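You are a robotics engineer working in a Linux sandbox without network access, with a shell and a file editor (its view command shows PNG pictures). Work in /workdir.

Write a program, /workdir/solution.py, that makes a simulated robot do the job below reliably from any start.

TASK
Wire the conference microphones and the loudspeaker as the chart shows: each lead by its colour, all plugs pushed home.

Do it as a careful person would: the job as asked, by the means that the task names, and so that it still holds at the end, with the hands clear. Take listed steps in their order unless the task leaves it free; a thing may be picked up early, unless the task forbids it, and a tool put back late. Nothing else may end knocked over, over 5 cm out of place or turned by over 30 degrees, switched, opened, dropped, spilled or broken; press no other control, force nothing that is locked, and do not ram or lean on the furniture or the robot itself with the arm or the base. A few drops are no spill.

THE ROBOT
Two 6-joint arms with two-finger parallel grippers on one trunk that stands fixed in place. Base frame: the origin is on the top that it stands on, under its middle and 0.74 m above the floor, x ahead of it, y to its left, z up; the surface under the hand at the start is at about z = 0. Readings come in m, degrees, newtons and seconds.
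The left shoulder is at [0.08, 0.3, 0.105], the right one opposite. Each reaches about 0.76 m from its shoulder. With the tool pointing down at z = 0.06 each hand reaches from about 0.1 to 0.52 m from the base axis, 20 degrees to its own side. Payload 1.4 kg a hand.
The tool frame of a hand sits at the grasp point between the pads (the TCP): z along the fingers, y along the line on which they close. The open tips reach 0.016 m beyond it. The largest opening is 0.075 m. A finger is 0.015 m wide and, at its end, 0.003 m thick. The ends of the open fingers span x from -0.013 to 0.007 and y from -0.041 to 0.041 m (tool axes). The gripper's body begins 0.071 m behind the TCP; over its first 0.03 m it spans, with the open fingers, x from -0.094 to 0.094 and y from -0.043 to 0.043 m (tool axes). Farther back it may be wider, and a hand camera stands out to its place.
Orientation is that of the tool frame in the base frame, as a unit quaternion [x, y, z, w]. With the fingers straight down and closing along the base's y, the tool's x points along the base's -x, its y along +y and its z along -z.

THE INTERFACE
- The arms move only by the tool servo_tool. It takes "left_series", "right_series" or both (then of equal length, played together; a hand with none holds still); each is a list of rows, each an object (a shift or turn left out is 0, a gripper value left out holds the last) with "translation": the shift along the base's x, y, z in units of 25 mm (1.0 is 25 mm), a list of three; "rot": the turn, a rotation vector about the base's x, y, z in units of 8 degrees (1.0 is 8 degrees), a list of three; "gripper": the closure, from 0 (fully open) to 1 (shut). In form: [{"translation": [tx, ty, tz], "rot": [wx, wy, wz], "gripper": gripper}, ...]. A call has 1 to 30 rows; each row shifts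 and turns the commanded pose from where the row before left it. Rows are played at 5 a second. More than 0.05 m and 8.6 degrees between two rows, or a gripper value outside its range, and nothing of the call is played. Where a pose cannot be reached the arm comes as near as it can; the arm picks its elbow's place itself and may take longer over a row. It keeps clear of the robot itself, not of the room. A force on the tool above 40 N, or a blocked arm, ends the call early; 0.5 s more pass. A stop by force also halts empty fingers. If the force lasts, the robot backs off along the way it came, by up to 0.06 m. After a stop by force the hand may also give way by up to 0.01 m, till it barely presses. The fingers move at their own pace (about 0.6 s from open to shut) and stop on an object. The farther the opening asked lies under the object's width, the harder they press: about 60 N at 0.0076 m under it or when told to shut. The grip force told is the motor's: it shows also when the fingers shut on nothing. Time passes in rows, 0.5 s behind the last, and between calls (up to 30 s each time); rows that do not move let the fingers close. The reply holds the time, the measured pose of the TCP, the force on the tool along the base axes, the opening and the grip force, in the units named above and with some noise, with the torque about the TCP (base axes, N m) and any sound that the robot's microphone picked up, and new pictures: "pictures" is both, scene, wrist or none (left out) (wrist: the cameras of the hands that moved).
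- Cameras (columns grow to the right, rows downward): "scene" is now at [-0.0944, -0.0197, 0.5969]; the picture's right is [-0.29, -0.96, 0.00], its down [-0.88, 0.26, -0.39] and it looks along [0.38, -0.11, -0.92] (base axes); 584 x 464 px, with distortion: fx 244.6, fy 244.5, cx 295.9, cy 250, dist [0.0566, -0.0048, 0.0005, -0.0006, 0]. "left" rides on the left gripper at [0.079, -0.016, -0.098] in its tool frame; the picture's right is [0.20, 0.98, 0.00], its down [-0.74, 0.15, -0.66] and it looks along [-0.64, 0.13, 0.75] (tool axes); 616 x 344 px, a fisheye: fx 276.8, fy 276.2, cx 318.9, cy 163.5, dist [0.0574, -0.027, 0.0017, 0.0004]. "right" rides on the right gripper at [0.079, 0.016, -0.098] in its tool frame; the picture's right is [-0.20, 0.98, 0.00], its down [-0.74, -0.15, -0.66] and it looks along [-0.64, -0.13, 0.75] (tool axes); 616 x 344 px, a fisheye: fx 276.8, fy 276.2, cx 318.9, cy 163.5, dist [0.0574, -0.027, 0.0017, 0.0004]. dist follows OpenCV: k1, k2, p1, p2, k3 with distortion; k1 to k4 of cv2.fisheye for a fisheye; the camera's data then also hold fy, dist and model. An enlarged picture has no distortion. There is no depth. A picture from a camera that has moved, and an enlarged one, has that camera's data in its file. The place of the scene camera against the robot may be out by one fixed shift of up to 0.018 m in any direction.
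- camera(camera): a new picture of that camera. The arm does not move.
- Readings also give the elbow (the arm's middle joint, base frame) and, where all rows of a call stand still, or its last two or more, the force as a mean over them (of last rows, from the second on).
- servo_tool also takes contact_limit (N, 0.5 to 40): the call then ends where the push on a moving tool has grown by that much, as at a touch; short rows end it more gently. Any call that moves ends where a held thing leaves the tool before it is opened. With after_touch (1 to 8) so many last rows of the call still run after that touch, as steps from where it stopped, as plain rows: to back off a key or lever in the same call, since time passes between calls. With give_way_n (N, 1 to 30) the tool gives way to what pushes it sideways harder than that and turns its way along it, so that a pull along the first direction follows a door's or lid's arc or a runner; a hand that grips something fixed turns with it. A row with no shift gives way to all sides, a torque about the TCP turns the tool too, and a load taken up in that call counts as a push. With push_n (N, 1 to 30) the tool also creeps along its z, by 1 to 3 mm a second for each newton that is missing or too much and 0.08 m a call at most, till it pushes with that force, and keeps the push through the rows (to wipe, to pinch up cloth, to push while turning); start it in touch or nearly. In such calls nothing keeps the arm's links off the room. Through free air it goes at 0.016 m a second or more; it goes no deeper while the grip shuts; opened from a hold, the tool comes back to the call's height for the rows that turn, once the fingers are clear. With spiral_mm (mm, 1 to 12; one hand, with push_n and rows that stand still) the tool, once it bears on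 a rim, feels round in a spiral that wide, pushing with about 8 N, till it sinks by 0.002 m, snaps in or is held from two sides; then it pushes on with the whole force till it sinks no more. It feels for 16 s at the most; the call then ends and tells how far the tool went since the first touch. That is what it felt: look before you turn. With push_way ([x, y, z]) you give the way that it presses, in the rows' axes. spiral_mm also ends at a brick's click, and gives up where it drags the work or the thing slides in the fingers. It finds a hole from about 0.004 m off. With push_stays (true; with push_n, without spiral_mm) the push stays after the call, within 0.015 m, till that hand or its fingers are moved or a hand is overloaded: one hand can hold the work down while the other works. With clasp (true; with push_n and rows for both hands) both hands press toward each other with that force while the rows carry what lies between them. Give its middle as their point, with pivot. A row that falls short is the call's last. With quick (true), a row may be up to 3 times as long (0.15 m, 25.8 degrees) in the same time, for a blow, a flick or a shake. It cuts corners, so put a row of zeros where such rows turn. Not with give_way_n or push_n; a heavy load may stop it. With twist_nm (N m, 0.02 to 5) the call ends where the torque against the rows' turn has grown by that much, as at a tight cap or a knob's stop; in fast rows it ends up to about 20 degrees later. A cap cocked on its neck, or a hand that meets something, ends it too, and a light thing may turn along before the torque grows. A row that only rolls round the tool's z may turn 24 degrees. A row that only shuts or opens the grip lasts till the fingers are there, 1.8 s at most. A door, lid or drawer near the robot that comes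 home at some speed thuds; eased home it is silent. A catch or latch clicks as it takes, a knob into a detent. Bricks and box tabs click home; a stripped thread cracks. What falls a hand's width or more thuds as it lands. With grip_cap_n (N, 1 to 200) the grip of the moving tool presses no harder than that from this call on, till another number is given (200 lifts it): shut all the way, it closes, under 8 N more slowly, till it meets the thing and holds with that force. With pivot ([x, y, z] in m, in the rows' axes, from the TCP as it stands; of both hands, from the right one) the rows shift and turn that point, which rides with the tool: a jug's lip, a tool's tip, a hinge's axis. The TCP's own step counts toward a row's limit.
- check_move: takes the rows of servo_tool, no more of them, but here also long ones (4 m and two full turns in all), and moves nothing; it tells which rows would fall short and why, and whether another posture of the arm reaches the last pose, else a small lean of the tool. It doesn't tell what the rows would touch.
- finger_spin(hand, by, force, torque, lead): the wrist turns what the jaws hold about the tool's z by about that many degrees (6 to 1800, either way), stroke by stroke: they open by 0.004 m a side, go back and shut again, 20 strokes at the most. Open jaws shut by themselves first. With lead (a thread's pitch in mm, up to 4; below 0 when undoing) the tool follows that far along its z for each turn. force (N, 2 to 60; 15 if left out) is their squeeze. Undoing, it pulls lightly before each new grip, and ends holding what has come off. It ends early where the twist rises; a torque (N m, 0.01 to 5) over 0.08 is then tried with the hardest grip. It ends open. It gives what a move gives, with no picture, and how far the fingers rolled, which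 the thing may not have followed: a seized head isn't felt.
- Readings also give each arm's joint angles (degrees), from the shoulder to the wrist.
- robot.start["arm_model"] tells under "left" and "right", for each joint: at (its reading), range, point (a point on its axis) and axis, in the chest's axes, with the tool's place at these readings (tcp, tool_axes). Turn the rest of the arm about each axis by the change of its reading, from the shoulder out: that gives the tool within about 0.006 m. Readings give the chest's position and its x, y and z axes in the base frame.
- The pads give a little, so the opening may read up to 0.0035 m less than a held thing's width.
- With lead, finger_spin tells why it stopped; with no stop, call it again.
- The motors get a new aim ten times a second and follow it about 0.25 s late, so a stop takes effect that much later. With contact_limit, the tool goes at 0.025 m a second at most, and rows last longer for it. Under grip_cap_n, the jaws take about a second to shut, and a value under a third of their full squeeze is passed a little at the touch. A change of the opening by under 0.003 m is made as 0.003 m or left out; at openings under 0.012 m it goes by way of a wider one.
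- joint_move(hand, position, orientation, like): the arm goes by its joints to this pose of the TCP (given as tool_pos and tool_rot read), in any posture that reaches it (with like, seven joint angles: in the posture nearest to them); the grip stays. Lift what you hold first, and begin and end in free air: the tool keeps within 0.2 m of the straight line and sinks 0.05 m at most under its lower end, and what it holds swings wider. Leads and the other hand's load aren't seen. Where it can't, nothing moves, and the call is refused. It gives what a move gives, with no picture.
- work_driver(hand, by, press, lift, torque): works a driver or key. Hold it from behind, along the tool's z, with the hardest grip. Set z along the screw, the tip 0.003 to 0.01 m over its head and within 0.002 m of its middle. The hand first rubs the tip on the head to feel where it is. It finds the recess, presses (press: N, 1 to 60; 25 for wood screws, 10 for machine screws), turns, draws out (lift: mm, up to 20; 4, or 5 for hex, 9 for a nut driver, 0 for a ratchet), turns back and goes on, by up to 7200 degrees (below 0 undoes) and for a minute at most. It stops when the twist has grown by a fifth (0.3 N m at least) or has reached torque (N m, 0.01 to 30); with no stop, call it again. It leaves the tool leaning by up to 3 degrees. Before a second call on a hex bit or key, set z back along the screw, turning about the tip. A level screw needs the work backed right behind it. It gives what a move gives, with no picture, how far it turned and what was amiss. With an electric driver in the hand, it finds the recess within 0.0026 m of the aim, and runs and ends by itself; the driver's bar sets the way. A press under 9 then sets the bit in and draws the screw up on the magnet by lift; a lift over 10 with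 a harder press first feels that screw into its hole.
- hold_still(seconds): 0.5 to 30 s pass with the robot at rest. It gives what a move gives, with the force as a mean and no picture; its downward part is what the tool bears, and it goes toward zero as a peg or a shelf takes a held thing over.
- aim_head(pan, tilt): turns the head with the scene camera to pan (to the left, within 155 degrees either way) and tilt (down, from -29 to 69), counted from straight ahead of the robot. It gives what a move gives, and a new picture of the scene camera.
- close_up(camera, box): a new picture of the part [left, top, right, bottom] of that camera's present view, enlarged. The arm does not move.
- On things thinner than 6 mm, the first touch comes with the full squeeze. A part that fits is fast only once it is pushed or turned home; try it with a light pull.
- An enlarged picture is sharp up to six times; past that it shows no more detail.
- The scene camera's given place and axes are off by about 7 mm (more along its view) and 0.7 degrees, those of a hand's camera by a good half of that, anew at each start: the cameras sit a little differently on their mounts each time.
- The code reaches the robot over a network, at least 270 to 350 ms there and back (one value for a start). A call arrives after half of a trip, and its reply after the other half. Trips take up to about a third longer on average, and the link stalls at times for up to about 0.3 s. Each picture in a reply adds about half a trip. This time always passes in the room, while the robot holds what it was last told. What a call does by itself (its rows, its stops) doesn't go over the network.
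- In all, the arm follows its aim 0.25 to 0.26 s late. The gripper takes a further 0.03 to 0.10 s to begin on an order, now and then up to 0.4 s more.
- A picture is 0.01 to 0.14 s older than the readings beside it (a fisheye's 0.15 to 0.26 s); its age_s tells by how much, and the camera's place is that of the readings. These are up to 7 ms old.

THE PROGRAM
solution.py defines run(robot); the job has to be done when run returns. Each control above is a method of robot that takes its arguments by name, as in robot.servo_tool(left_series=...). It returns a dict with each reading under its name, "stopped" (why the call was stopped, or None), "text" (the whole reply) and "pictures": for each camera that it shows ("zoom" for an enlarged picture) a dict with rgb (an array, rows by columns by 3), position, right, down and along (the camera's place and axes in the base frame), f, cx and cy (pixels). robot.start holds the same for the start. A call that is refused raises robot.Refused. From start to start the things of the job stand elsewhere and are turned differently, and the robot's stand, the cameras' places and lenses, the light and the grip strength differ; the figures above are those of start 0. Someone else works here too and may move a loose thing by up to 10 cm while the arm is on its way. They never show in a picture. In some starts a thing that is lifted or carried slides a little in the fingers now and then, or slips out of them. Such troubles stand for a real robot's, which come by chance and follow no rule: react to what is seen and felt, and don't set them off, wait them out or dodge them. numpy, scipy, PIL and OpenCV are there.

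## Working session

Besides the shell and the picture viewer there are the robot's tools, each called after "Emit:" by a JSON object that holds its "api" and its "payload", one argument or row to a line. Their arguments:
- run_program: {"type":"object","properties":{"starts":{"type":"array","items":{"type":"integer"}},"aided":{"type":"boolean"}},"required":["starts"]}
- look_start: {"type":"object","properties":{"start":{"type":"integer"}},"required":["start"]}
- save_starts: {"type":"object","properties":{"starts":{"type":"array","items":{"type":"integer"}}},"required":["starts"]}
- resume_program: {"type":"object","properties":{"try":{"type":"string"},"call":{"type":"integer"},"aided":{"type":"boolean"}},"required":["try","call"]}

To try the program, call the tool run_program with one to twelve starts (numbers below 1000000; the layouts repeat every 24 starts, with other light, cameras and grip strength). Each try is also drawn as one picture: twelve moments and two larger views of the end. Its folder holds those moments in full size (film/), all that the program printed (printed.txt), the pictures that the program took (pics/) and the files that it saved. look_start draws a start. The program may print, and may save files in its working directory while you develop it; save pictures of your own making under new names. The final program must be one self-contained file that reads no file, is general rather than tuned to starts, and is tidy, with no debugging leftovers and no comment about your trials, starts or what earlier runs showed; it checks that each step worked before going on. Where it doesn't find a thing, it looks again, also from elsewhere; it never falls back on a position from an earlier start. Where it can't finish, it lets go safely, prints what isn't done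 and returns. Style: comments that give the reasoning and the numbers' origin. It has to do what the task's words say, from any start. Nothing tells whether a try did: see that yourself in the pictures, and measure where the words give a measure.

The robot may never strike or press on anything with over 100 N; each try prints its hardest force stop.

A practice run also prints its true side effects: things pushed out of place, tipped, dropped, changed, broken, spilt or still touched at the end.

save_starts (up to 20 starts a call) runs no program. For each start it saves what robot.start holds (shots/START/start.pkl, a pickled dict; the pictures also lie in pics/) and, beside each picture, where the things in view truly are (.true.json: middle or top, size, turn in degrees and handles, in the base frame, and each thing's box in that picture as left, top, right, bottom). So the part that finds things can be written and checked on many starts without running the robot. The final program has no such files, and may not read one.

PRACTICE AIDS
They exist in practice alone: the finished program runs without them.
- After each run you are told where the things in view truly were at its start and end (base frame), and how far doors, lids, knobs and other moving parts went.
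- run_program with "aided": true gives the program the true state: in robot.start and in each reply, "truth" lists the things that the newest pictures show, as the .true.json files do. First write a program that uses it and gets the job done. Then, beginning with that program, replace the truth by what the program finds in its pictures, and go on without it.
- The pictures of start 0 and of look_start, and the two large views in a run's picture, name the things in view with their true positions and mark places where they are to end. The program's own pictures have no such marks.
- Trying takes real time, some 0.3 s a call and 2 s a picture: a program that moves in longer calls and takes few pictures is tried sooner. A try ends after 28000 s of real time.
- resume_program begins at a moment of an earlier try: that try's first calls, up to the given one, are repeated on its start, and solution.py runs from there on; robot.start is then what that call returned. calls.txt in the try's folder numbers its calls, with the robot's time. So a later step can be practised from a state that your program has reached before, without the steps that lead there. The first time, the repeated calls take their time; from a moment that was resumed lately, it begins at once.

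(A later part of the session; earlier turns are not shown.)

```bash
cd /workdir && cat exp/dbg.py exp/e17.py build.sh dev.py
```

```text
import pickle,time
np.set_printoptions(precision=1,suppress=True,linewidth=200)
LOG=[]
_logf=None
def dump(e):
    global _logf
    if _logf is None: _logf=open('log.pkl','wb')
    pickle.dump(e,_logf);_logf.flush()
def note(*a):
    with open('notes.txt','a') as f: print('[%d]'%len(LOG),*a,file=f)
_call=Rig.call
def _c(s,control,**k):
    r=_call(s,control,**k)
    e=dict(name=control,k=k,told={h:q.copy() for h,q in s.told.items()},r={a:b for a,b in s.reading.items() if a!='pictures'},pics=list(r['pictures']),mount=dict(s.mount),truth=r.get('truth'))
    LOG.append(control);e['n']=len(LOG);dump(e)
    known=('t','left_','right_','chest','head','stopped','text','pictures','truth')
    ex={a:b for a,b in r.items() if not (a in known or a.startswith(known[1:5]) or 'joints allow' in a or 'stops so far' in a)}
    if control=='servo_tool' and (ex or r['stopped']): note('EXTRA',r['stopped'],ex)
    return r
Rig.call=_c
_follow=Rig.follow
def _f(s,hand,path,*a,**k):
    q0=s.joints(hand);lag=s.lag[hand].copy()
    r=_follow(s,hand,path,*a,**k)
    dump(dict(name='follow',n=len(LOG),hand=hand,q0=q0,path=path,q1=s.joints(hand),lag=lag))
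    return r
Rig.follow=_f
import os,sys,copy
_NP=[0]
def _draw(view,shape,pose,text,covers=(),half=.04,size=300):
    c=view.pixels(pose[:3,3]);h=half*view.scale(pose[:3,3])
    if isinstance(shape,Unit) or h>view.size[0]/2: c=view.size/2;h=view.size[0]/2
    k=size/(2*h);off=c-h
    im=cv2.warpAffine(cv2.GaussianBlur(view.rgb,(0,0),max(.3,.3/k)),np.array([[k,0,(-off[0]+.5)*k-.5],[0,k,(-off[1]+.5)*k-.5]]),(size,size))
    im=np.clip(im*1.25,0,255).astype(np.uint8)
    P,n,_=shape.outline(view,pose);H=hidden(view,place(pose,P),covers)
    for p,hh in zip((view.pixels(place(pose,P))-off+.5)*k-.5,H):
        x,y=int(round(p[0])),int(round(p[1]))
        if 0<=x<size and 0<=y<size: im[y,x]=(255,0,255) if hh else (0,255,0)
    cv2.putText(im,text,(2,12),0,.45,(255,255,255))
    os.makedirs('f',exist_ok=True);_NP[0]+=1
    cv2.imwrite('fit_%03d_%d.jpg'%(len(LOG),_NP[0]),im[:,:,::-1],[cv2.IMWRITE_JPEG_QUALITY,95,cv2.IMWRITE_JPEG_SAMPLING_FACTOR,cv2.IMWRITE_JPEG_SAMPLING_FACTOR_444])
U6=np.repeat([MM,DEG],3)
_locate=locate
def locate(view,shape,guesses,doubt,reach,covers=(),*a,**k):
    f=_locate(view,shape,guesses,doubt,reach,covers,*a,**k)
    dump(dict(name='locate',n=len(LOG),shape=getattr(shape,'colour',None) or shape.name,guesses=guesses,doubt=doubt,reach=reach,covers=covers,cam=view.pose,pose=f.pose,support=f.support,by=sys._getframe(1).f_code.co_name))
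    if view.eye[0]>0:
        _draw(view,shape,f.pose,'%d %.2f'%(len(LOG),f.support),covers)
        note('  fit %.2f'%f.support,to_vector(inverse(guesses[0])@f.pose)/U6)
    return f
def wrapm(cls,name,show=False):
    fn=getattr(cls,name)
    def w(s,*a,**k):
        note(name,*[x for x in a if isinstance(x,(str,tuple))],'t=%.0f'%s.rig.reading['t'])
        r=fn(s,*a,**k)
        if show: note('  ->',r)
        return r
    setattr(cls,name,w)
def checkpoint(job,**extra):
    d=lambda o:{k:v for k,v in o.__dict__.items() if k not in('rig','bench','robot','units','hands','lookout','plug')}
    st=dict(rig=d(job.rig),units={n:u.pose for n,u in job.bench.units.items()},bench=d(job.bench),job=d(job),hands=d(job.hands),lookout=d(job.lookout),plug=job.hands.plug and job.hands.plug.colour,extra=extra)
    pickle.dump(st,open('ck%d.pkl'%len(LOG),'wb'));note('CHECKPOINT')
def restore(robot,file):
    st=pickle.load(open(file,'rb'));job=Job.__new__(Job);job.rig=Rig.__new__(Rig);job.rig.__dict__.update(st['rig']);job.rig.robot=robot
    job.bench=Bench();job.bench.__dict__.update(st['bench']);job.__dict__.update(st['job'])
    job.hands=Hands(job.rig,job.bench);job.lookout=Lookout(job.rig,job.bench);job.hands.__dict__.update(st['hands']);job.lookout.__dict__.update(st['lookout'])
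    job.hands.plug=st['plug'] and Plug(st['plug'])
    for n,p in st['units'].items(): job.bench.units[n].pose=p
    LOG.extend([0]*int(file.split('ck')[-1][:-4]))
    return job,st['extra']
for _n in ('pick','pass_to','let_go','lay_down','shake_free'): wrapm(Hands,_n)
def eul(p): return '%s(%d,%d,%d)'%(np.round(p[:3,3]*1e3).astype(int),*Rotation.from_matrix(p[:3,:3]).as_euler('ZYX',degrees=True))
_take=Hands.take
def _t(s,hand,pose,part):
    h0=inverse(s.rig.tool(hand))@pose
    try: _take(s,hand,pose,part)
    finally: note('take',hand,part,'%.1f'%(s.rig.opening(hand)*1e3),h0[:3,3]*1e3,'lean %.0f'%(np.arctan2(h0[2,0],-h0[0,0])/DEG))
Hands.take=_t
_las=Plugging.look
def _l(s,*a,**k):
    r=_las(s,*a,**k)
    P=inverse(s.unit.pose)@s.rig.tool(s.hand)@s.hands.held[s.hand]
    note('   tip',r,'axis',P[:2,0]/DEG,'yaw %.1f'%(np.arctan2(P[1,1],P[0,1])/DEG));return r
Plugging.look=_l
_ih=Plugging.is_home
def _ihh(s):
    r=_ih(s);note('HOME' if r else 'NOT HOME',s.key,'t=%.0f'%s.rig.reading['t']);return r
Plugging.is_home=_ihh
wrapm(Plugging,'run')
_press=Rig.press
def _p(s,hand,point,force):
    _press(s,hand,point,force);note('   press %.0f'%length(force),s.reading.get(hand+'_force'),'z %.1f'%(s.tool(hand)[2,3]*1e3))
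Rig.press=_p
_connect=Job.connect
LIMIT=[1e9]
class Enough(Exception): pass
def _cn(s,key):
    checkpoint(s);note('CONNECT',key,'t=%.0f'%s.rig.reading['t'])
    if s.rig.reading['t']>LIMIT[0]: raise Enough()
    try: _connect(s,key)
    except Setback as e:
        note('SETBACK',str(e)[:110]);shot(s,s.before(key),'setback');raise
Job.connect=_cn
def shot(job,p,name,r=.3):
    v=job.lookout.view(p+[0,0,.05],r);cv2.imwrite('%s_%03d.jpg'%(name,len(LOG)),v.rgb[:,:,::-1].astype(np.uint8))
_lp=Lookout.loose_plugs
def _lpp(s,*a,**k):
    r=_lp(s,*a,**k);note('loose',*[eul(p) for p in r]);return r
Lookout.loose_plugs=_lpp
_rv=Lookout.review
def _rvv(s,unit):
    P=unit.pose.copy();n=set(s.bench.plugged);_rv(s,unit);d,a=gap(P,unit.pose)
    if d==0 or d>.006 or a>3*DEG or n!=set(s.bench.plugged): note('REVIEW',unit.name,'%.0f mm %.0f deg'%(d*1e3,a/DEG),n-set(s.bench.plugged))
Lookout.review=_rvv
_work=Job.work
def _wk(s):
    try: _work(s)
    except Enough: pass
    finally:
        note('END',len(s.bench.plugged),'t=%.0f'%s.rig.reading['t']);shot(s,s.bench.row[:3,3],'end',.36)
Job.work=_wk
LIMIT[0]=330
_missing=Job.missing
def _ms(s):
    m=_missing(s);P=s.rig.robot.start['pictures']['scene']['position']
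    n=min(range(24),key=lambda k:length(np.array(pickle.load(open(f'/workdir/shots/{k}/start.pkl','rb'))['pictures']['scene']['position'])-P))
    return sorted(m,key=lambda k:s.wiring[k]!='white') if n%4==0 else m
Job.missing=_ms
#!/bin/bash
# ./build.sh            -> final solution.py
# ./build.sh a.py b.py  -> solution.py with the dev layers appended
cd /workdir
python3 - "$@" <<'P'
import sys,glob
lib='\n\n\n'.join(open(f).read().strip('\n') for f in sorted(glob.glob('src/*.py')))+'\n'
open('lib.py','w').write(lib)
s=lib+''.join('\n\n'+open(f).read() for f in sys.argv[1:])
compile(s,'solution.py','exec')
open('solution.py','w').write(s)
P
import json,numpy as np,cv2,glob
def load(f):
    f=f[:-4] if f.endswith('.png') else f
    p=json.load(open(f+'.json'));p={k:(np.array(v) if isinstance(v,list) else v) for k,v in p.items()}
    p['rgb']=cv2.imread(f+'.png')[:,:,::-1].copy();return p
def proj(p,P):
    d=np.asarray(P)-p['position'];z=d@p['along']
    return np.stack([p['cx']+p['f']*(d@p['right'])/z,p['cy']+p['f']*(d@p['down'])/z],-1)
def rect(p,x0,x1,y0,y1,z,res):
    X,Y=np.meshgrid(np.arange(x1,x0,-res),np.arange(y1,y0,-res),indexing='ij')
    uv=proj(p,np.stack([X,Y,0*X+z],-1)).astype(np.float32)
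    return cv2.remap(p['rgb'],uv[...,0],uv[...,1],cv2.INTER_CUBIC)
def save(f,im): cv2.imwrite(f,im[:,:,::-1] if im.ndim==3 else im)
def last(k=1): return sorted(glob.glob('/workdir/runs/*'))[-k]
def plot(series,w=420,h=260,title='',dots=False):
    """series: list of (x,y)"""
    im=np.full((h,w,3),255,np.uint8);X=np.concatenate([np.ravel(s[0]) for s in series]);Y=np.concatenate([np.ravel(s[1]) for s in series])
    x0,x1,y0,y1=X.min(),X.max()+1e-9,Y.min(),Y.max()+1e-9
    C=[(200,0,0),(0,0,220),(0,150,0),(200,130,0),(150,0,150),(0,150,150)]
    for k,(x,y) in enumerate(series):
        P=np.stack([40+(np.array(x)-x0)/(x1-x0)*(w-50),h-20-(np.array(y)-y0)/(y1-y0)*(h-35)],1).astype(np.int32)
        if not dots: cv2.polylines(im,[P],False,C[k%6],1,cv2.LINE_AA)
        for p in P: cv2.circle(im,tuple(map(int,p)),1,C[k%6],-1)
    for t,p in ((f'{y1:.3g}',(0,20)),(f'{y0:.3g}',(0,h-20)),(f'{x0:.3g}',(35,h-5)),(f'{x1:.3g}',(w-45,h-5)),(title,(w//2-30,12))): cv2.putText(im,t,p,0,.4,(0,0,0))
    return im
import pickle,os
def readlog(d):
    out=[]
    with open(d+'/log.pkl','rb') as f:
        while True:
            try: out.append(pickle.load(f))
            except EOFError: break
    zs=sorted(glob.glob(d+'/pics/*_zoom.png'),key=lambda f:int(os.path.basename(f).split('_')[0]))
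    es=[e for e in out if e['name']=='close_up']
    for e,z in zip(es,zs[len(zs)-len(es):] if len(zs)>=len(es) else zs): e['file']=z
    return out
def toolof(e,h):
    from scipy.spatial.transform import Rotation
    T=np.eye(4);T[:3,3]=e['r'][h+'_tool_pos'];T[:3,:3]=Rotation.from_quat(e['r'][h+'_tool_rot']).as_matrix();return T
def tile(ims,cols,out=None,scale=1):
    ims=[np.clip(i if i.ndim==3 else np.dstack([i]*3),0,255).astype(np.uint8) for i in ims]
    if scale!=1: ims=[cv2.resize(i,None,fx=scale,fy=scale,interpolation=cv2.INTER_AREA if scale<1 else cv2.INTER_CUBIC) for i in ims]
    h=max(i.shape[0] for i in ims)+2;w=max(i.shape[1] for i in ims)+2
    W=np.zeros((h*((len(ims)+cols-1)//cols),w*cols,3),np.uint8)
    for k,i in enumerate(ims): W[k//cols*h:k//cols*h+i.shape[0],k%cols*w:k%cols*w+i.shape[1]]=i
    if out: save(out,W)
    return W
np.set_printoptions(precision=1,suppress=True,linewidth=200)
def drawfit(im,view,shape,pose,col=(0,255,0),k=1,off=(0,0)):
    import lib
    P,n,_=shape.outline(view,pose)
    for p in (view.pixels(lib.place(pose,P))-off+.5)*k-.5:
        x,y=int(round(p[0])),int(round(p[1]))
        if 0<=x<im.shape[1] and 0<=y<im.shape[0]: im[y,x]=col
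def cropfit(view,shape,pose,half=.035,size=300,text='',gain=1.3,more=()):
    c=view.pixels(pose[:3,3]);h=half*view.scale(pose[:3,3]);k=size/(2*h);off=c-h
    im=cv2.warpAffine(view.rgb,np.array([[k,0,(-off[0]+.5)*k-.5],[0,k,(-off[1]+.5)*k-.5]]),(size,size),flags=cv2.INTER_CUBIC)
    im=np.clip(im*gain,0,255).astype(np.uint8)
    if shape is not None: drawfit(im,view,shape,pose,k=k,off=off)
    for sh,p,col in more: drawfit(im,view,sh,p,col,k=k,off=off)
    cv2.putText(im,text,(2,12),0,.4,(255,255,255));return im
def locates(run):
    import lib
    d='/workdir/runs/'+run[:-1] if run.endswith('/') else glob.glob('/workdir/runs/'+run+'*')[0];f=None;out=[]
    for e in readlog(d):
        if e['name']=='close_up': f=e
        if e['name']=='locate' and 'file' in f:
            e['file']=f['file'];e['camera']=f['k']['camera'];e['call']=f;e['run']=d;out.append(e)
    return out
def viewof(e):
    import lib
    p=load(e['file']);return lib.View(p,e['cam']@np.linalg.inv(lib.View(p).pose))
def shapeof(e):
    import lib
    return lib.Plug(e['shape']) if e['shape'].islower() else lib.make_units()[e['shape']]
U6=np.repeat([1e-3,np.pi/180],3)
```

```bash
cd /workdir && cat src/30_view.py src/40_fit.py
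```

```text
# ------------------------------------------------------------------------------------------------
# Pictures
# ------------------------------------------------------------------------------------------------

class View:
    """A picture with its camera's pose (x right, y down, z ahead), corrected by `fix`."""

    def __init__(self, picture, fix=np.eye(4)):
        self.rgb = np.asarray(picture["rgb"], np.float32)
        self.focus = picture["f"]
        self.centre = np.array([picture["cx"], picture["cy"]])
        self.size = np.array(self.rgb.shape[1::-1])
        self.bulge = np.ravel(picture.get("dist", (0, 0)))[:2]
        pose = shift(*picture["position"])
        pose[:3, :3] = np.column_stack([picture[axis] for axis in ("right", "down", "along")])
        self.pose = fix @ pose
        self.eye = self.pose[:3, 3]
        self.from_base = inverse(self.pose)

    def pixels(self, points):
        local = place(self.from_base, points)
        flat = local[..., :2] / np.maximum(local[..., 2:], 0.01)
        square = np.minimum((flat ** 2).sum(-1, keepdims=True), 4)
        return self.centre + self.focus * flat * np.polyval([*self.bulge[::-1], 1], square)

    def rays(self, pixels):
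        flat = (np.asarray(pixels) - self.centre) / self.focus
        rays = np.concatenate([flat, np.ones_like(flat[..., :1])], -1) @ self.pose[:3, :3].T
        return rays / length(rays)[..., None]

    def at_height(self, pixels, height):
        rays = self.rays(pixels)
        return self.eye + rays * (height - self.eye[Z]) / np.minimum(rays[..., 2:], -0.01)

    def scale(self, point):
        """Pixels to the metre at a point."""
        return self.focus / max(place(self.from_base, point)[Z], 0.01)

    def shows(self, pixels, border=2):
        return ((pixels >= border) & (pixels < self.size - border)).all(-1)


def sample(image, pixels):
    """An image's values at any array of pixel positions."""
    grid = np.asarray(pixels, np.float32).reshape(len(pixels), -1, 2)
    values = cv2.remap(image, grid, None, cv2.INTER_LINEAR, borderMode=cv2.BORDER_REPLICATE)
    return values.reshape(pixels.shape[:-1] + image.shape[2:])


def head_view(rig, point, radius, fix=np.eye(4)):
    """An enlarged picture of the head camera that shows `radius` metres round a point."""
    wide = View(rig.cameras["scene"], fix)
    half = np.clip(radius * wide.scale(point), 20, 0.45 * wide.size[Y])
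    middle = np.clip(wide.pixels(point), half, wide.size - half)
    box = np.r_[middle - half, middle + half].tolist()
    return View(rig.call("close_up", camera="scene", box=box)["pictures"]["zoom"], fix)


def hand_view(rig, hand, spread, rise=0.0):
    """An enlarged picture of a hand's camera, reaching `spread` radians to each side.

    The fingertips are about in its middle; `rise` shifts it toward where they point.
    """
    wide = View(rig.cameras[hand])
    half = min(spread * wide.focus, wide.size[Y] / 2 - 2)
    middle = np.clip(wide.centre - [0, rise * wide.focus], half, wide.size - half)
    box = np.r_[middle - half, middle + half].tolist()
    picture = rig.call("close_up", camera=hand, box=box)["pictures"]["zoom"]
    return View(picture, rig.tool(hand) @ rig.mount[hand] @ inverse(View(picture).pose))


FINGERTIP = np.array([[4.5, 1.7, 16.0]]) * MM  # the point of a finger that its camera sees foremost


def fingertip_pixels(view, backdrop):
    """The two fingertips, as what has come dark into the view since `backdrop`; right one first."""
    ratio = cv2.GaussianBlur((view.rgb.sum(2) + 9) / (backdrop.rgb.sum(2) + 9), (0, 0), 1.0)
    ratio /= np.median(ratio[:len(ratio) // 4])  # no finger comes here: it shows the exposure
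    labels, _ = ndimage.label(ndimage.binary_opening(ratio < 0.75, iterations=2))
    sizes = np.bincount(labels.ravel())[1:]
    tips = []
    for label in np.argsort(-sizes)[:2] + 1:
        rows, columns = np.nonzero(labels == label)
        width = np.sum(rows == rows.min() + 30)  # some 2.5 mm down, a tip is 2 to 3 mm wide
        if len(rows) > 5000 and rows.min() > 0 and 12 < width < 60:
            tips.append((columns[rows < rows.min() + 8].mean(), rows.min()))
    return np.array(sorted(tips, reverse=True)) if len(tips) == 2 else None


def fit_mount(sightings):
    """The hand camera's error that explains where the fingertips were seen at some openings."""
    def misfit(vector):
        unfix = inverse(from_vector(vector))
        pixels = [view.pixels(place(tool @ unfix, np.vstack(fingers(FINGERTIP, opening)))) - tips
                  for view, tool, opening, tips in sightings]
        # The robot's description puts the error at some 4 mm and 0.4 degrees.
        return np.r_[np.ravel(pixels), vector[:3] / (4 * MM), vector[3:] / (0.4 * DEG)]

    result = least_squares(misfit, np.zeros(6), x_scale=MM)
    return from_vector(result.x) if np.abs(result.fun).max() < 5 else None
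# ------------------------------------------------------------------------------------------------
# Finding a known shape's pose by laying its outline on the edges in a picture
# ------------------------------------------------------------------------------------------------

@dataclass
class Fit:
    pose: np.ndarray
    support: float  # the share of the visible outline that lies on a fitting edge; less if little shows


def hidden(view, points, solids):
    """Which points lie behind one of some convex solids, each given by its corners."""
    result = np.zeros(len(points), bool)
    for corners in solids:
        faces = ConvexHull(corners).equations
        at_eye = faces[:, :3] @ view.eye + faces[:, 3]
        change = (points - view.eye) @ faces[:, :3].T
        crossing = -at_eye / np.where(change == 0, 1e-12, change)
        enters = np.where(change < 0, crossing, 0).max(1)
        leaves = np.where(change >= 0, crossing, 1).min(1)
        result |= enters < leaves
    return result


def within(pixels, corners):
    """Which pixels lie inside a convex polygon."""
    across = (np.roll(corners, -1, axis=0) - corners)[:, ::-1] * [1, -1]
    sides = pixels @ across.T - (corners * across).sum(1)
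    return (sides >= 0).all(1) | (sides <= 0).all(1)


def along_loop(view, pose, loop, spacing=0.8 * MM):
    """Evenly spaced points round a convex loop, and their outward directions in the picture."""
    loop = np.vstack([loop, loop[:1]])
    pixels = view.pixels(place(pose, loop))
    sides = np.diff(pixels, axis=0)
    ends = np.r_[0, np.cumsum(length(sides))]
    marks = np.arange(0.1, ends[-1], max(spacing * view.scale(pose[:3, 3]), 1.5))
    side = np.searchsorted(ends, marks) - 1
    normals = sides[side, ::-1] * [1, -1] / length(sides[side])[:, None]
    normals *= np.sign(((pixels[side] - pixels.mean(0)) * normals).sum())
    return np.column_stack([np.interp(marks, ends, column) for column in loop.T]), normals


def find_edges(view, shape, pixels, normals, painted, reach, side):
    """The best edge across each outline point, up to `reach` pixels off, and its worth (0 to 1).

    Where a shape is `painted`, its `contrast` rates whether the colours `side` pixels to each side
    suit it.  Bare metal mirrors the room, so there any edge will do.  So does paint that is seen at
    a glancing angle, which is why an edge of the wrong colours still counts for something.
    """
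    steps = np.arange(-reach - side - 1, reach + side + 2)
    across = pixels[:, None] + steps[:, None] * normals[:, None]
    along = normals[:, None, ::-1] * [1, -1]
    colours = np.mean([sample(view.rgb, across + k * along) for k in (-1.5, 0, 1.5)], 0)
    # The root gives edges in the shade their due; on that scale, grain has slopes under 1.5.
    slope = length(ndimage.gaussian_filter1d(20 * np.sqrt(colours + 5), 1.0, axis=1, order=1))
    colours = ndimage.gaussian_filter1d(colours, 0.8, axis=1)
    suits = shape.contrast(colours[:, :-2 * side], colours[:, 2 * side:])
    worth = np.where(painted[:, None], 0.3 + 0.7 * suits, 1)
    steps, slope = steps[side:-side], slope[:, side:-side]
    peaks = slope >= ndimage.maximum_filter1d(slope, 3, axis=1)
    merit = peaks * np.sqrt(slope) * worth * (1 - 0.4 * (steps / reach) ** 2)
    best, each = merit[:, 1:-1].argmax(1) + 1, np.arange(len(pixels))
    before, at, after = (slope[each, best + k] for k in (-1, 0, 1))
    fraction = np.clip((after - before) / np.maximum(4 * at - 2 * before - 2 * after, 0.1), -1, 1)
    return (pixels + (steps[best] + fraction)[:, None] * normals,
            (worth * peaks)[each, best] * ramp(at, 1.5, 4))


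def fit_outline(view, shape, guess, doubt, reach, covers=(), expected=None, axes=np.eye(4)):
    """Move a shape from `guess` until its outline lies on edges, sought up to `reach` metres off.

    `doubt` says how far (three shifts in mm and three turns in degrees, along `axes`) the pose may
    be from what is `expected`; it settles what the picture leaves open.  `covers` are solids that
    may hide parts of the outline.
    """
    expected = guess if expected is None else expected
    leeway = np.kron(np.eye(2), axes[:3, :3].T @ expected[:3, :3])
    leeway /= (np.array(doubt) * np.repeat([MM, DEG], 3))[:, None]
    prior = leeway.T @ leeway
    vector = to_vector(inverse(expected) @ guess)
    scale = view.scale(guess[:3, 3])
    close = max(1.0, 0.15 * MM * scale)  # in pixels: how well the shapes are known
    side = max(3, int(MM * scale))  # clear of an edge's blur and of its rounded rim
    for span in np.geomspace(max(reach * scale, 3 * close), 3 * close, 6):
        pose = expected @ from_vector(vector)
        points, normals, painted = shape.outline(view, pose)
        pixels = view.pixels(place(pose, points))
        seen = view.shows(pixels) & ~hidden(view, place(pose, points), covers)
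        if np.sum(seen & painted) < 20:
            return Fit(guess, 0.0)
        points, normals, painted = points[seen], normals[seen], painted[seen]
        edges, worth = find_edges(view, shape, pixels[seen], normals, painted, int(span), side)
        worth[~painted] *= worth[painted].mean()  # metal alone does not tell whose plug it is

        def misses(trial):
            pixels = view.pixels(place(expected @ from_vector(trial), points))
            return ((pixels - edges) * normals).sum(1)

        for _ in range(3):  # Gauss-Newton, with stray edges weighed down
            miss = misses(vector)
            slopes = np.column_stack([misses(vector + step) - miss for step in 1e-5 * np.eye(6)])
            slopes /= 1e-5
            scatter = span / 3
            weights = worth / (scatter ** 2 + miss ** 2) * (np.abs(miss) < span)
            vector = vector - np.linalg.solve((slopes.T * weights) @ slopes + prior,
                                              (slopes.T * weights) @ miss + prior @ vector)
    on_edge = worth / (1 + (misses(vector) / (1.5 * close)) ** 2)
    support = np.average(on_edge, weights=1 + painted) * ramp(seen.mean(), 0, 0.5)
    return Fit(expected @ from_vector(vector), support)


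def locate(view, shape, guesses, doubt, reach, covers=(), axes=np.eye(4)):
    """The best fit of a shape that is turned like one of the guesses and within `reach` of it.

    Each guess's outline is slid over the picture; the few places where the colours on its two
    sides suit best are then fitted.
    """
    step = 1.5 * MM
    scale = view.scale(guesses[0][:3, 3])
    soft = cv2.GaussianBlur(view.rgb, (0, 0), 0.3 * step * scale)
    steps = np.arange(-round(reach / step), round(reach / step) + 1) * step
    slides = grid(steps, steps, 0)
    starts = []
    for guess in guesses:
        points, normals, painted = shape.outline(view, guess)
        points, normals = points[painted][::2], normals[painted][::2]
        pixels = view.pixels(place(guess, points)) + scale * slides[..., None, :2]
        inside, outside = (sample(soft, pixels + way * step * scale * normals) for way in (-1, 1))
        merit = (shape.contrast(inside, outside) * view.shows(pixels)).mean(-1)
        peaks = (merit == ndimage.maximum_filter(merit, 5)) & (merit > 0.1)
        starts += [(value, guess, slide) for value, slide in zip(merit[peaks], slides[peaks])]
    tries = 5 + len(guesses) // 20
    fits = [fit_outline(view, shape, shift(*view.pose[:3, :3] @ slide) @ guess, doubt, 2 * step,
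                        covers, guess, axes)
            for _, guess, slide in sorted(starts, key=lambda start: -start[0])[:tries]]
    return max(fits, key=lambda fit: fit.support, default=Fit(guesses[0], 0.0))


def guesses_round(view, pose, depths, swings=(0,)):
    """A pose, also nearer and further (mm), and swung about the line of sight (degrees)."""
    middle = pose[:3, 3]
    ray = (middle - view.eye) / length(middle - view.eye)
    return np.array([from_vector(np.r_[middle + ray * depth * MM, ray * swing * DEG])
                     @ shift(*-middle) @ pose for depth in depths for swing in swings])


# ------------------------------------------------------------------------------------------------
# The plugs.  A plug's frame sits in the middle of its body: x toward the nose, y across its wide
# face.  The sizes (mm) were measured in enlarged pictures and with the gripper.
# ------------------------------------------------------------------------------------------------

def block(back, front, width, height, rounding=0.0):
    """The corners of a box with rounded edges, in metres."""
    half = np.array([front - back, width, height]) / 2
    bulge = np.array([v for v in itertools.product(range(3), repeat=3) if 2 in v], float)
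    corner = np.unique(half - rounding + rounding * bulge / length(bulge)[:, None], axis=0)
    signs = np.array(list(itertools.product((-1, 1), repeat=3)))
    return ((signs[:, None] * corner).reshape(-1, 3) + [(front + back) / 2, 0, 0]) * MM


def turned_part(*rings):
    """The corners of a round part, from its (x, radius) pairs, in metres."""
    angles = np.linspace(0, 2 * np.pi, 24, endpoint=False)
    return np.array([(x, r * np.cos(a), r * np.sin(a)) for x, r in rings for a in angles]) * MM


def tint(rgb, colour):
    """How strongly a pixel has a colour, whatever the light's strength: about 1 on a lead.

    The grey room comes to 0.25 under the strongest colour casts, and a plug's face that is seen
    at a glancing angle fades to 0.5.
    """
    r, g, b = np.moveaxis(rgb / (rgb.sum(-1, keepdims=True) + 15), -1, 0)
    if colour == "red":
        return (r - g) / 0.48
    if colour == "blue":
        return (b - r) / 0.4
    if colour == "yellow":
        return (np.minimum(r, g) - b) / 0.33
    return 1 - ramp(np.ptp([r, g, b], axis=0), 0.12, 0.2)


PLUG_FACE, PLUG_TAIL, PLUG_RADIUS = 14.5 * MM, -24.4 * MM, 7.5 * MM  # the same on all plugs


class Plug:
    """The shape of a lead's plugs: a round jack on the white lead, flat ones on the others."""

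    def __init__(self, colour, jaws=()):
        self.colour = colour
        self.jaws = jaws  # the fingers that hold it, as solids in its frame
        self.is_round = colour == "white"
        if self.is_round:
            self.body = turned_part((-14.5, 6.0), (-12.5, 7.5), (14.5, 7.5))
            self.nose = turned_part((14.5, 3.1), (42.2, 3.1), (43.7, 1.6))
        else:
            self.body = block(-14.5, 14.5, 17, 15, 2.15)
            self.nose = np.vstack([block(14.5, 25.3, 11.75, 8), block(25.3, 27.5, 11.15, 3.6)])
        self.boot = turned_part((-24.4, 3.2), (-14.5, 5.0))
        self.corners = np.vstack([self.body, self.boot, self.nose])
        self.tip = self.nose[:, X].max()

    def turns(self, yaws, dips, rolls):
        """All combinations of some angles (degrees); a round plug looks the same at any roll."""
        yaw, dip, roll = choices(yaws, dips, [0] if self.is_round else rolls) * DEG
        return turn(Z, yaw) @ turn(Y, dip) @ turn(X, roll)

    def outline(self, view, pose):
        """Points on the outlines of body, boot and nose, their normals, and which are painted."""
        parts = [self.body, self.boot, self.nose]
        hulls = [cv2.convexHull(np.float32(view.pixels(place(pose, part))), returnPoints=False)
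                 for part in parts]
        loops = [part[hull[:, 0]] for part, hull in zip(parts, hulls)]
        nose_on = place(inverse(pose), view.eye)[X] > PLUG_FACE
        pieces = []
        for part, loop in zip(parts, loops):
            points, normals = along_loop(view, pose, loop)
            outside = view.pixels(place(pose, points)) + 2 * normals
            free = points[:, X] > PLUG_TAIL + 0.1 * MM  # the cable goes on from there
            free &= ~hidden(view, place(pose, points), [place(pose, jaw) for jaw in self.jaws])
            for other, other_loop in zip(parts, loops):
                # Where two parts overlap, only the step between metal and paint shows.
                if other is not part and (part if nose_on else other) is not self.nose:
                    free &= ~within(outside, view.pixels(place(pose, other_loop)))
            pieces.append((points[free], normals[free], np.full(free.sum(), part is not self.nose)))
        return tuple(np.concatenate(piece) for piece in zip(*pieces))

    def contrast(self, inside, outside):
        own, beyond = tint(inside, self.colour), tint(outside, self.colour)
        if not self.is_round:
            return ramp(own, 0.25, 0.5) * (1 - ramp(beyond / np.maximum(own, 0.25), 0.35, 0.75))
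        # White is told by being lighter than its background, though its shaded side may be darker.
        step = np.log((inside.sum(-1) + 9) / (outside.sum(-1) + 9))
        return own * np.max([1 - beyond, ramp(step, 0, 0.25), 0.5 * ramp(-step, 0, 0.15)], 0)


def lead_mask(view, colour, scale):
    """The pixels that have a lead's colour; `scale` is the view's pixels to the metre."""
    rgb = cv2.GaussianBlur(view.rgb, (0, 0), 1.0)
    mask = tint(rgb, colour) > 0.5
    if colour == "white":  # a white lead is some 1.5 times as light as the table round it
        light = rgb.mean(-1).astype(np.uint8)
        mask &= light > 1.2 * cv2.medianBlur(light, min(int(0.04 * scale), 120) * 2 + 1)
    return mask


def plug_spots(view, colour, scale):
    """The pixels at the middles of patches of a lead's colour that are too thick for its cable."""
    mask = ndimage.binary_closing(lead_mask(view, colour, scale),  # bridges glints on the edges
                                  iterations=int(1.5 * MM * scale) + 1)
    depth = ndimage.distance_transform_edt(mask)
    labels, count = ndimage.label(depth > 4 * MM * scale)
    spots = [ndimage.center_of_mass(depth ** 2, labels, label)[::-1]
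             for label in range(1, count + 1) if np.sum(labels == label) < (0.04 * scale) ** 2]
    return np.reshape(spots, (-1, 2))


def fit_loose_plug(view, plug, pixel, level):
    """The pose of a plug that is seen at a pixel and rests on a level.

    Mostly it lies flat.  A cable that rises from it lifts its tail, and a twisted one rolls it.
    """
    def best_fit(dips, rolls, doubt):
        poses = plug.turns(range(0, 360, 15), dips, rolls)
        heights = level - place(poses, plug.corners)[..., Z].min(1)
        poses[:, :3, 3] = view.at_height(pixel, heights[:, None])
        return locate(view, plug, poses, doubt, 4.5 * MM)

    flat = best_fit([0], [0], (20, 20, 1, 3, 3, 15))
    if not 0.3 < flat.support < 0.88:
        return flat
    return clearly_better(flat, best_fit((5, 25, 50, 80), (0, -30, 30), (20, 20, 1, 10, 10, 15)))


def clearly_better(likely, other):
    """Of two fits the likely one, unless the other is better by more than chance makes it."""
    return other if other.support > likely.support + 0.07 else likely


def seek_plug(view, plug, guess, covers, reach, enough):
    """A plug's pose close to a guess; the search widens until the support is `enough`."""
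    doubt = (20, 20, 20, 5, 5, 5)
    guesses = guesses_round(view, guess, (0, -18, 18), (0, -10, 10))
    fit = locate(view, plug, guesses if reach > 0.02 else guesses[:1], doubt, reach, covers)
    if fit.support < 0.5:
        guesses = guesses_round(view, guess, range(-40, 41, 20), (0, -15, 15))
        fit = clearly_better(fit, locate(view, plug, guesses, doubt, 1.7 * reach, covers))
    if fit.support < enough:
        turns = plug.turns((0, -20, 20), range(-40, 41, 20), (0, -30, 30))
        guesses = (guesses_round(view, fit.pose, (0, -18, 18))[:, None] @ turns).reshape(-1, 4, 4)
        fit = clearly_better(fit, locate(view, plug, guesses, (20, 20, 20, 15, 15, 15), 0.009, covers))
    return fit
```

```bash
cd /workdir && cat src/50_units.py src/55_chart.py src/60_bench.py
```

```text
# ------------------------------------------------------------------------------------------------
# The units.  A unit's frame sits on its top, in the middle of its row of sockets: x toward its
# back, y to the left.  The sizes were measured in enlarged pictures.
# ------------------------------------------------------------------------------------------------

UNIT_HEIGHT, UNIT_FRONT, UNIT_BACK = 42 * MM, -36.4 * MM, 93.6 * MM


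def rounded_loop(depth, width, rounding):
    """A level rectangle with round corners; sizes in mm, points in metres."""
    angles = np.add.outer(np.arange(4) * 90, np.linspace(0.01, 89.99, 5)).ravel() * DEG
    circle = np.column_stack([np.cos(angles), np.sin(angles), 0 * angles])
    return (np.sign(circle) * (np.array([depth, width, 0]) / 2 - rounding) + rounding * circle) * MM


PLATE = rounded_loop(26, 28, 3)  # the light grey plate round each socket
FLAT_HOLE, ROUND_HOLE = rounded_loop(12.5, 8.8, 0.1), rounded_loop(7.2, 7.2, 3.59)
LABEL = place(shift(UNIT_FRONT, 0, -21.1 * MM) @ turn(Y, 90 * DEG), rounded_loop(24, 92, 2.5))


@dataclass
class Unit:
    name: str
    width: float
    sockets: dict  # name -> (y, whether it is round), from left to right
    pose: np.ndarray = None

    def socket(self, name):
        return self.pose @ shift(y=self.sockets[name][0])

    def outline(self, view, pose):
        """The edges of what is light on the dark casing: the label, and the plates' two rims."""
        loops = [(LABEL, 1, 2 * MM)]
        for y, is_round in self.sockets.values():
            hole = ROUND_HOLE if is_round else FLAT_HOLE
            loops += [(PLATE + [0, y, 0], 1, 0.8 * MM), (hole + [0, y, 0], -1, 0.8 * MM)]
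        pieces = []
        for loop, outward, spacing in loops:
            points, normals = along_loop(view, pose, loop, spacing)
            pieces.append((points, outward * normals, np.full(len(points), True)))
        return tuple(np.concatenate(piece) for piece in zip(*pieces))

    @staticmethod
    def contrast(inside, outside):
        darker = ramp(np.log((inside.max(-1) + 3) / (outside.max(-1) + 3)), 0.05, 0.4)
        return darker * tint(outside, "white")


def make_units():
    in_and_out = {"IN": (34 * MM, False), "OUT": (-34 * MM, False)}
    units = [Unit("SPEAKER", 0.11, {"IN": (0.0, True)}),
             Unit("CONTROL", 0.17, {"SPEAKER": (56 * MM, True), "RECORD": (0.0, True),
                                    "MICS": (-56 * MM, False)})]
    units += [Unit(name, 0.12, in_and_out) for name in ("CHAIR", "GUEST", "CLERK")]
    return {unit.name: unit for unit in units}


def label_names(rgb, grey):
    """The units that a label's colour may stand for; `grey` is something grey in the same light.

    The limits are half of what the orange, the green and the purple label measure.
    """
    r, g, b = np.log((rgb + 3) / (grey + 3))
    greenness = g - (r + b) / 2
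    if r - b > 0.6:
        return ["CHAIR"]
    if abs(greenness) > 0.1:
        return ["GUEST" if greenness > 0 else "CLERK"]
    return ["SPEAKER", "CONTROL"]


def plate_likeness(view, frame, xs, ys):
    """For a millimetre grid on a level: how much lighter than hole and surround a plate would be."""
    pixels = view.pixels(place(frame, grid(xs, ys, 0)))
    light = np.log(cv2.GaussianBlur(sample(view.rgb, pixels).sum(-1), (0, 0), 0.8) + 9)

    def ring(radius):
        angles = np.linspace(0, 2 * np.pi, 16, endpoint=False)
        steps = np.rint(radius * np.column_stack([np.cos(angles), np.sin(angles)])).astype(int)
        return np.sort([np.roll(light, step, (0, 1)) for step in steps], 0)

    # The ranks allow for a cable across the plate and for the lettering in front of it.
    likeness = ring(10.5)[3:9].mean(0) - np.maximum(ring(2)[4:].mean(0), ring(21)[9])
    return likeness * view.shows(pixels, 10), light


def find_plates(view, middle, radius):
    """The poses of the free socket plates round a point, each up to quarter turns."""
    steps = np.arange(-radius, radius, MM)
    frame = shift(middle[X], middle[Y], UNIT_HEIGHT)
    likeness, light = plate_likeness(view, frame, steps, steps)
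    labels, count = ndimage.label(likeness > 0.3)
    yaws = np.arange(0, 90, 2) * DEG
    corners = place(turn(Z, yaws), grid([-12, -10, 10, 12], [-12, -10, 10, 12], 0).reshape(-1, 3))
    plates = []
    for spot in ndimage.center_of_mass(likeness, labels, range(1, count + 1)):
        lit = sample(light, (corners[..., :2] + spot)[..., ::-1]).mean(1)
        yaw = np.angle(np.sum(lit * np.exp(4j * yaws))) / 4
        plates.append(frame @ shift(*(np.array(spot) * MM - radius)) @ turn(Z, yaw))
    return plates


def colour_at(view, pose, points):
    return np.median(sample(view.rgb, view.pixels(place(pose, points.reshape(-1, 3)))), 0)


def sight_units(view, middle, radius, units):
    """(unit, fit) for whatever looks like a unit with a free socket near a point.

    Each plate is tried as each socket of each unit.  A try is right where the unit's other plates
    and its label are then found in their places.
    """
    label = grid(UNIT_FRONT, np.linspace(-41, 41, 21) * MM, np.array([-31, -30, -12, -11]) * MM)
    sightings = []
    for plate in find_plates(view, middle, radius):
        grey, dark = colour_at(view, plate, 0.7 * PLATE), colour_at(view, plate, 1.3 * PLATE)
        for unit, quarter in itertools.product(units, range(4)):
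            for y, _ in unit.sockets.values():
                pose = plate @ turn(Z, quarter * 90 * DEG) @ shift(y=-y)
                corners = grid([UNIT_FRONT, 0.02], [-unit.width / 2, unit.width / 2], [-0.03, 0])
                if (place(inverse(pose), view.eye)[X] > -0.15  # its front would be turned away
                        or not view.shows(view.pixels(place(pose, corners))).all()):
                    continue
                colour = colour_at(view, pose, label)
                if colour.max() > 1.1 * dark.max() and unit.name in label_names(colour, grey):
                    fit = fit_outline(view, unit, pose, (30, 30, 30, 0.01, 0.01, 8), 4 * MM)
                    if fit.support > 0.4:
                        sightings.append((unit, fit))
    return sightings


def best_sightings(sightings):
    """Name -> fit.  Of two that claim one spot, that which explains more plates is right."""
    chosen = {}
    for unit, fit in sorted(sightings, key=lambda s: -s[1].support ** 2 * len(s[0].sockets)):
        if unit.name not in chosen and all(gap(fit.pose, other.pose)[0] > 0.095
                                           for other in chosen.values()):
            chosen[unit.name] = fit
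    return chosen
# ------------------------------------------------------------------------------------------------
# The chart.  It draws the row of units at half size, as dark boxes, and each lead as a line that
# hangs from one socket to another.  Its frame sits in the middle of the boxes, z up the sheet.
# ------------------------------------------------------------------------------------------------

COLOURS = ("white", "red", "blue", "yellow")
CHART_SCALE, CHART_GAP, CHART_BOX_HEIGHT = 0.51, 16.5 * MM, 104 * MM  # measured in its picture
CHART_FOOT = shift(x=0.115) @ turn(Y, 30 * DEG)  # it leans back from just behind the row


class Chart:
    def __init__(self, units):
        """`units` stand in this order from left to right."""
        self.units = units
        edges = np.cumsum([0] + [CHART_SCALE * unit.width + CHART_GAP for unit in units])
        self.middles = (edges[-1] - edges[:-1] - edges[1:]) / 2

    def outline(self, view, pose):
        pieces = []
        for unit, middle in zip(self.units, self.middles):
            loop = rounded_loop(CHART_BOX_HEIGHT / MM, CHART_SCALE * unit.width / MM, 4)
            points, normals = along_loop(view, pose, place(shift(y=middle) @ turn(Y, 90 * DEG), loop),
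                                         6 * MM)
            pieces.append((points, normals, np.full(len(points), True)))
        return tuple(np.concatenate(piece) for piece in zip(*pieces))

    @staticmethod
    def contrast(inside, outside):
        return ramp(np.log((outside.sum(-1) + 9) / (inside.sum(-1) + 9)), 0.1, 0.5)

    def read(self, view, guess):
        """(unit, socket) -> colour: for each colour, the two sockets with most of it under them."""
        guesses = guesses_round(view, guess, (0, -25, 25), np.arange(-6, 7, 1.5))
        fit = locate(view, self, guesses, (40, 40, 40, 6, 6, 6), 0.06)
        if fit.support < 0.5:
            raise Setback("the chart is not in sight")
        keys = [(unit.name, name) for unit in self.units for name in unit.sockets]
        sockets = [middle + CHART_SCALE * y for unit, middle in zip(self.units, self.middles)
                   for y, _ in unit.sockets.values()]

        def under_sockets(ys, zs):
            strip = grid(0, ys, zs).reshape(-1, 3) * MM
            return sample(view.rgb, view.pixels(place(fit.pose @ shift(y=np.array(sockets)), strip)))

        wiring = {}
        for colour in COLOURS:
            if colour == "white":  # it shows best on its short way across the dark box
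                strips = under_sockets(range(-5, 6), range(-49, -33))
                marked = strips.sum(-1) > 1.8 * np.percentile(strips.sum(-1), 30)
            else:  # wide enough to show a line's corner where a gooseneck hides its leg
                strips, marked = under_sockets(range(-17, 18), range(-110, -30)), True
            areas = np.sum(marked & (tint(strips, colour) > 0.5), 1)
            wiring.update({keys[k]: colour for k in np.argsort(-areas)[:2] if areas[k] > 25})
        if len(wiring) < 2 * len(COLOURS):
            raise Setback("the chart's lines cannot be told apart")
        return wiring
# ------------------------------------------------------------------------------------------------
# What stands on the table, and ways for the arms between it
# ------------------------------------------------------------------------------------------------

# In a unit's frame: a microphone's gooseneck with its head, as balls, and the loudspeaker's tower.
GOOSENECK = np.array([(77, 0, z, 7) for z in range(5, 120, 16)]
                     + [(72, 0, 135, 7), (66, 0, 152, 7), (56, 0, 178, 16)]) * MM
TOWER = np.array([(32, -52, 0), (92, 52, 110)]) * MM
MAST = np.array([(-0.15, -0.04, 0), (0.01, 0.04, 0.7)])  # carries the head; in the base frame


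def box(pose, corners):
    """The middle and the half sizes of a box between two corners."""
    low, high = np.asarray(corners)
    return pose @ shift(*(low + high) / 2), (high - low) / 2


class Bench:
    """The things that the arms have to keep clear of."""

    def __init__(self):
        self.units = make_units()
        self.head_fix = np.eye(4)  # the head camera's error, as far as it is known
        self.row = None  # a frame on the table under the middle of the units, x toward the chart
        self.plugged = {}  # (unit, socket) -> colour

    def socket(self, key):
        return self.units[key[0]].socket(key[1])

    def mark_row(self):
        spots = np.array([unit.pose[:3, 3] for unit in self.units.values()])
        along = np.linalg.svd(spots - spots.mean(0))[2][0]
        along *= np.sign(along @ sum(unit.pose[:3, Y] for unit in self.units.values()))
        self.row = shift(*spots.mean(0)[:2]) @ turn(Z, np.arctan2(-along[X], along[Y]))

    def correct(self, error):
        """Shift all that the head camera has shown, and will show."""
        self.head_fix = shift(*error) @ self.head_fix
        for unit in self.units.values():
            unit.pose = shift(*error) @ unit.pose

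    def casings(self):
        return [box(unit.pose, [(UNIT_FRONT, -unit.width / 2, -UNIT_HEIGHT),
                                (UNIT_BACK, unit.width / 2, 0)]) for unit in self.units.values()]

    def boxes(self):
        chart = box(self.row @ CHART_FOOT, [(0, -0.24, 0), (0.1, 0.25, 0.32)])
        wall = box(self.row, [(0.30, -2, 0), (1, 2, 2)])
        return self.casings() + [box(self.units["SPEAKER"].pose, TOWER), chart, wall,
                                 box(np.eye(4), MAST)]

    def balls(self):
        """The goosenecks, and the plugs that are in, with the upright part of their cables."""
        stub = np.array([(0, 0, z, 11) for z in (12, 30, 48)]) * MM
        groups = [(unit.pose, GOOSENECK) for unit in self.units.values() if "OUT" in unit.sockets]
        groups += [(self.socket(key), stub) for key in self.plugged]
        return (np.vstack([place(pose, balls[:, :3]) for pose, balls in groups]),
                np.concatenate([balls[:, 3] for _, balls in groups]))

    def clearance(self, balls, table=True):
        """The narrowest gap between an arm's balls and the table with all that stands on it."""
        centres, radii = balls
        gaps = table * [centres[..., Z]] + [box_distance(centres, *each) for each in self.boxes()]
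        return np.minimum((np.min(gaps, 0) - radii).min(-1), ball_clearance(balls, self.balls()))


def rest_joints(hand, yaw=0.0, out=0.22, height=0.33, pitch=50 * DEG):
    """An arm folded up over its base: above all on the table, and out of the head camera's way."""
    return joints_for(hand, shift(*ARM_BASE[hand][:2]) @ turn(Z, yaw) @ shift(out, 0, height)
                      @ turn(Y, np.pi - pitch))


def plan_route(hand, start, goal, room, pace):
    """A path of joint angles along which `room` (joint angles -> metres to spare) stays ample.

    It is the shortest way through some random postures between the two ends and the folded arm;
    a leg is only checked once a shortest way would use it.
    """
    ends = np.array([start, goal])
    end_points, end_room = tool_pose(hand, ends)[:, :3, 3], room(ends)
    for wanted, count in ((0.03, 120), (0.02, 200), (0.008, 300)):
        def free(q):  # near an end that has little room, less will have to do
            away = length(tool_pose(hand, q)[:, None, :3, 3] - end_points)
            return room(q) > np.minimum((end_room - 4 * MM + 0.1 * away).min(1), wanted)

        mix = RANDOM.dirichlet([0.6, 0.6, 0.35], count)
        nodes = mix @ [start, goal, rest_joints(hand)]
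        nodes[:, 0] = mix[:, :2] @ ends[:, 0] / mix[:, :2].sum(1)
        nodes += RANDOM.normal(size=nodes.shape) * RANDOM.uniform(0, 20 * DEG, (count, 1))
        nodes = np.vstack([ends, nodes[free(nodes) & (joint_room(nodes) > 2 * DEG)]])
        weighted = nodes * [0.4, 0.4, 0.35, 0.25, 0.2, 0.08]  # each joint's lever, in metres
        legs = length(weighted[:, None] - weighted) + 0.01
        for _ in range(count):
            before = dijkstra(legs, indices=1, return_predecessors=True)[1]
            if before[0] < 0:
                break
            path, node = [], 0
            while node != 1:
                a, b = nodes[node], nodes[before[node]]
                if not free(joint_line(hand, a, b, 0.012, 3 * DEG)).all():
                    legs[node, before[node]] = legs[before[node], node] = 0
                    break
                path.append(joint_line(hand, a, b, pace))
                node = before[node]
            else:
                return np.vstack(path)
    raise Setback(f"there is no free way for the {hand} arm")
```

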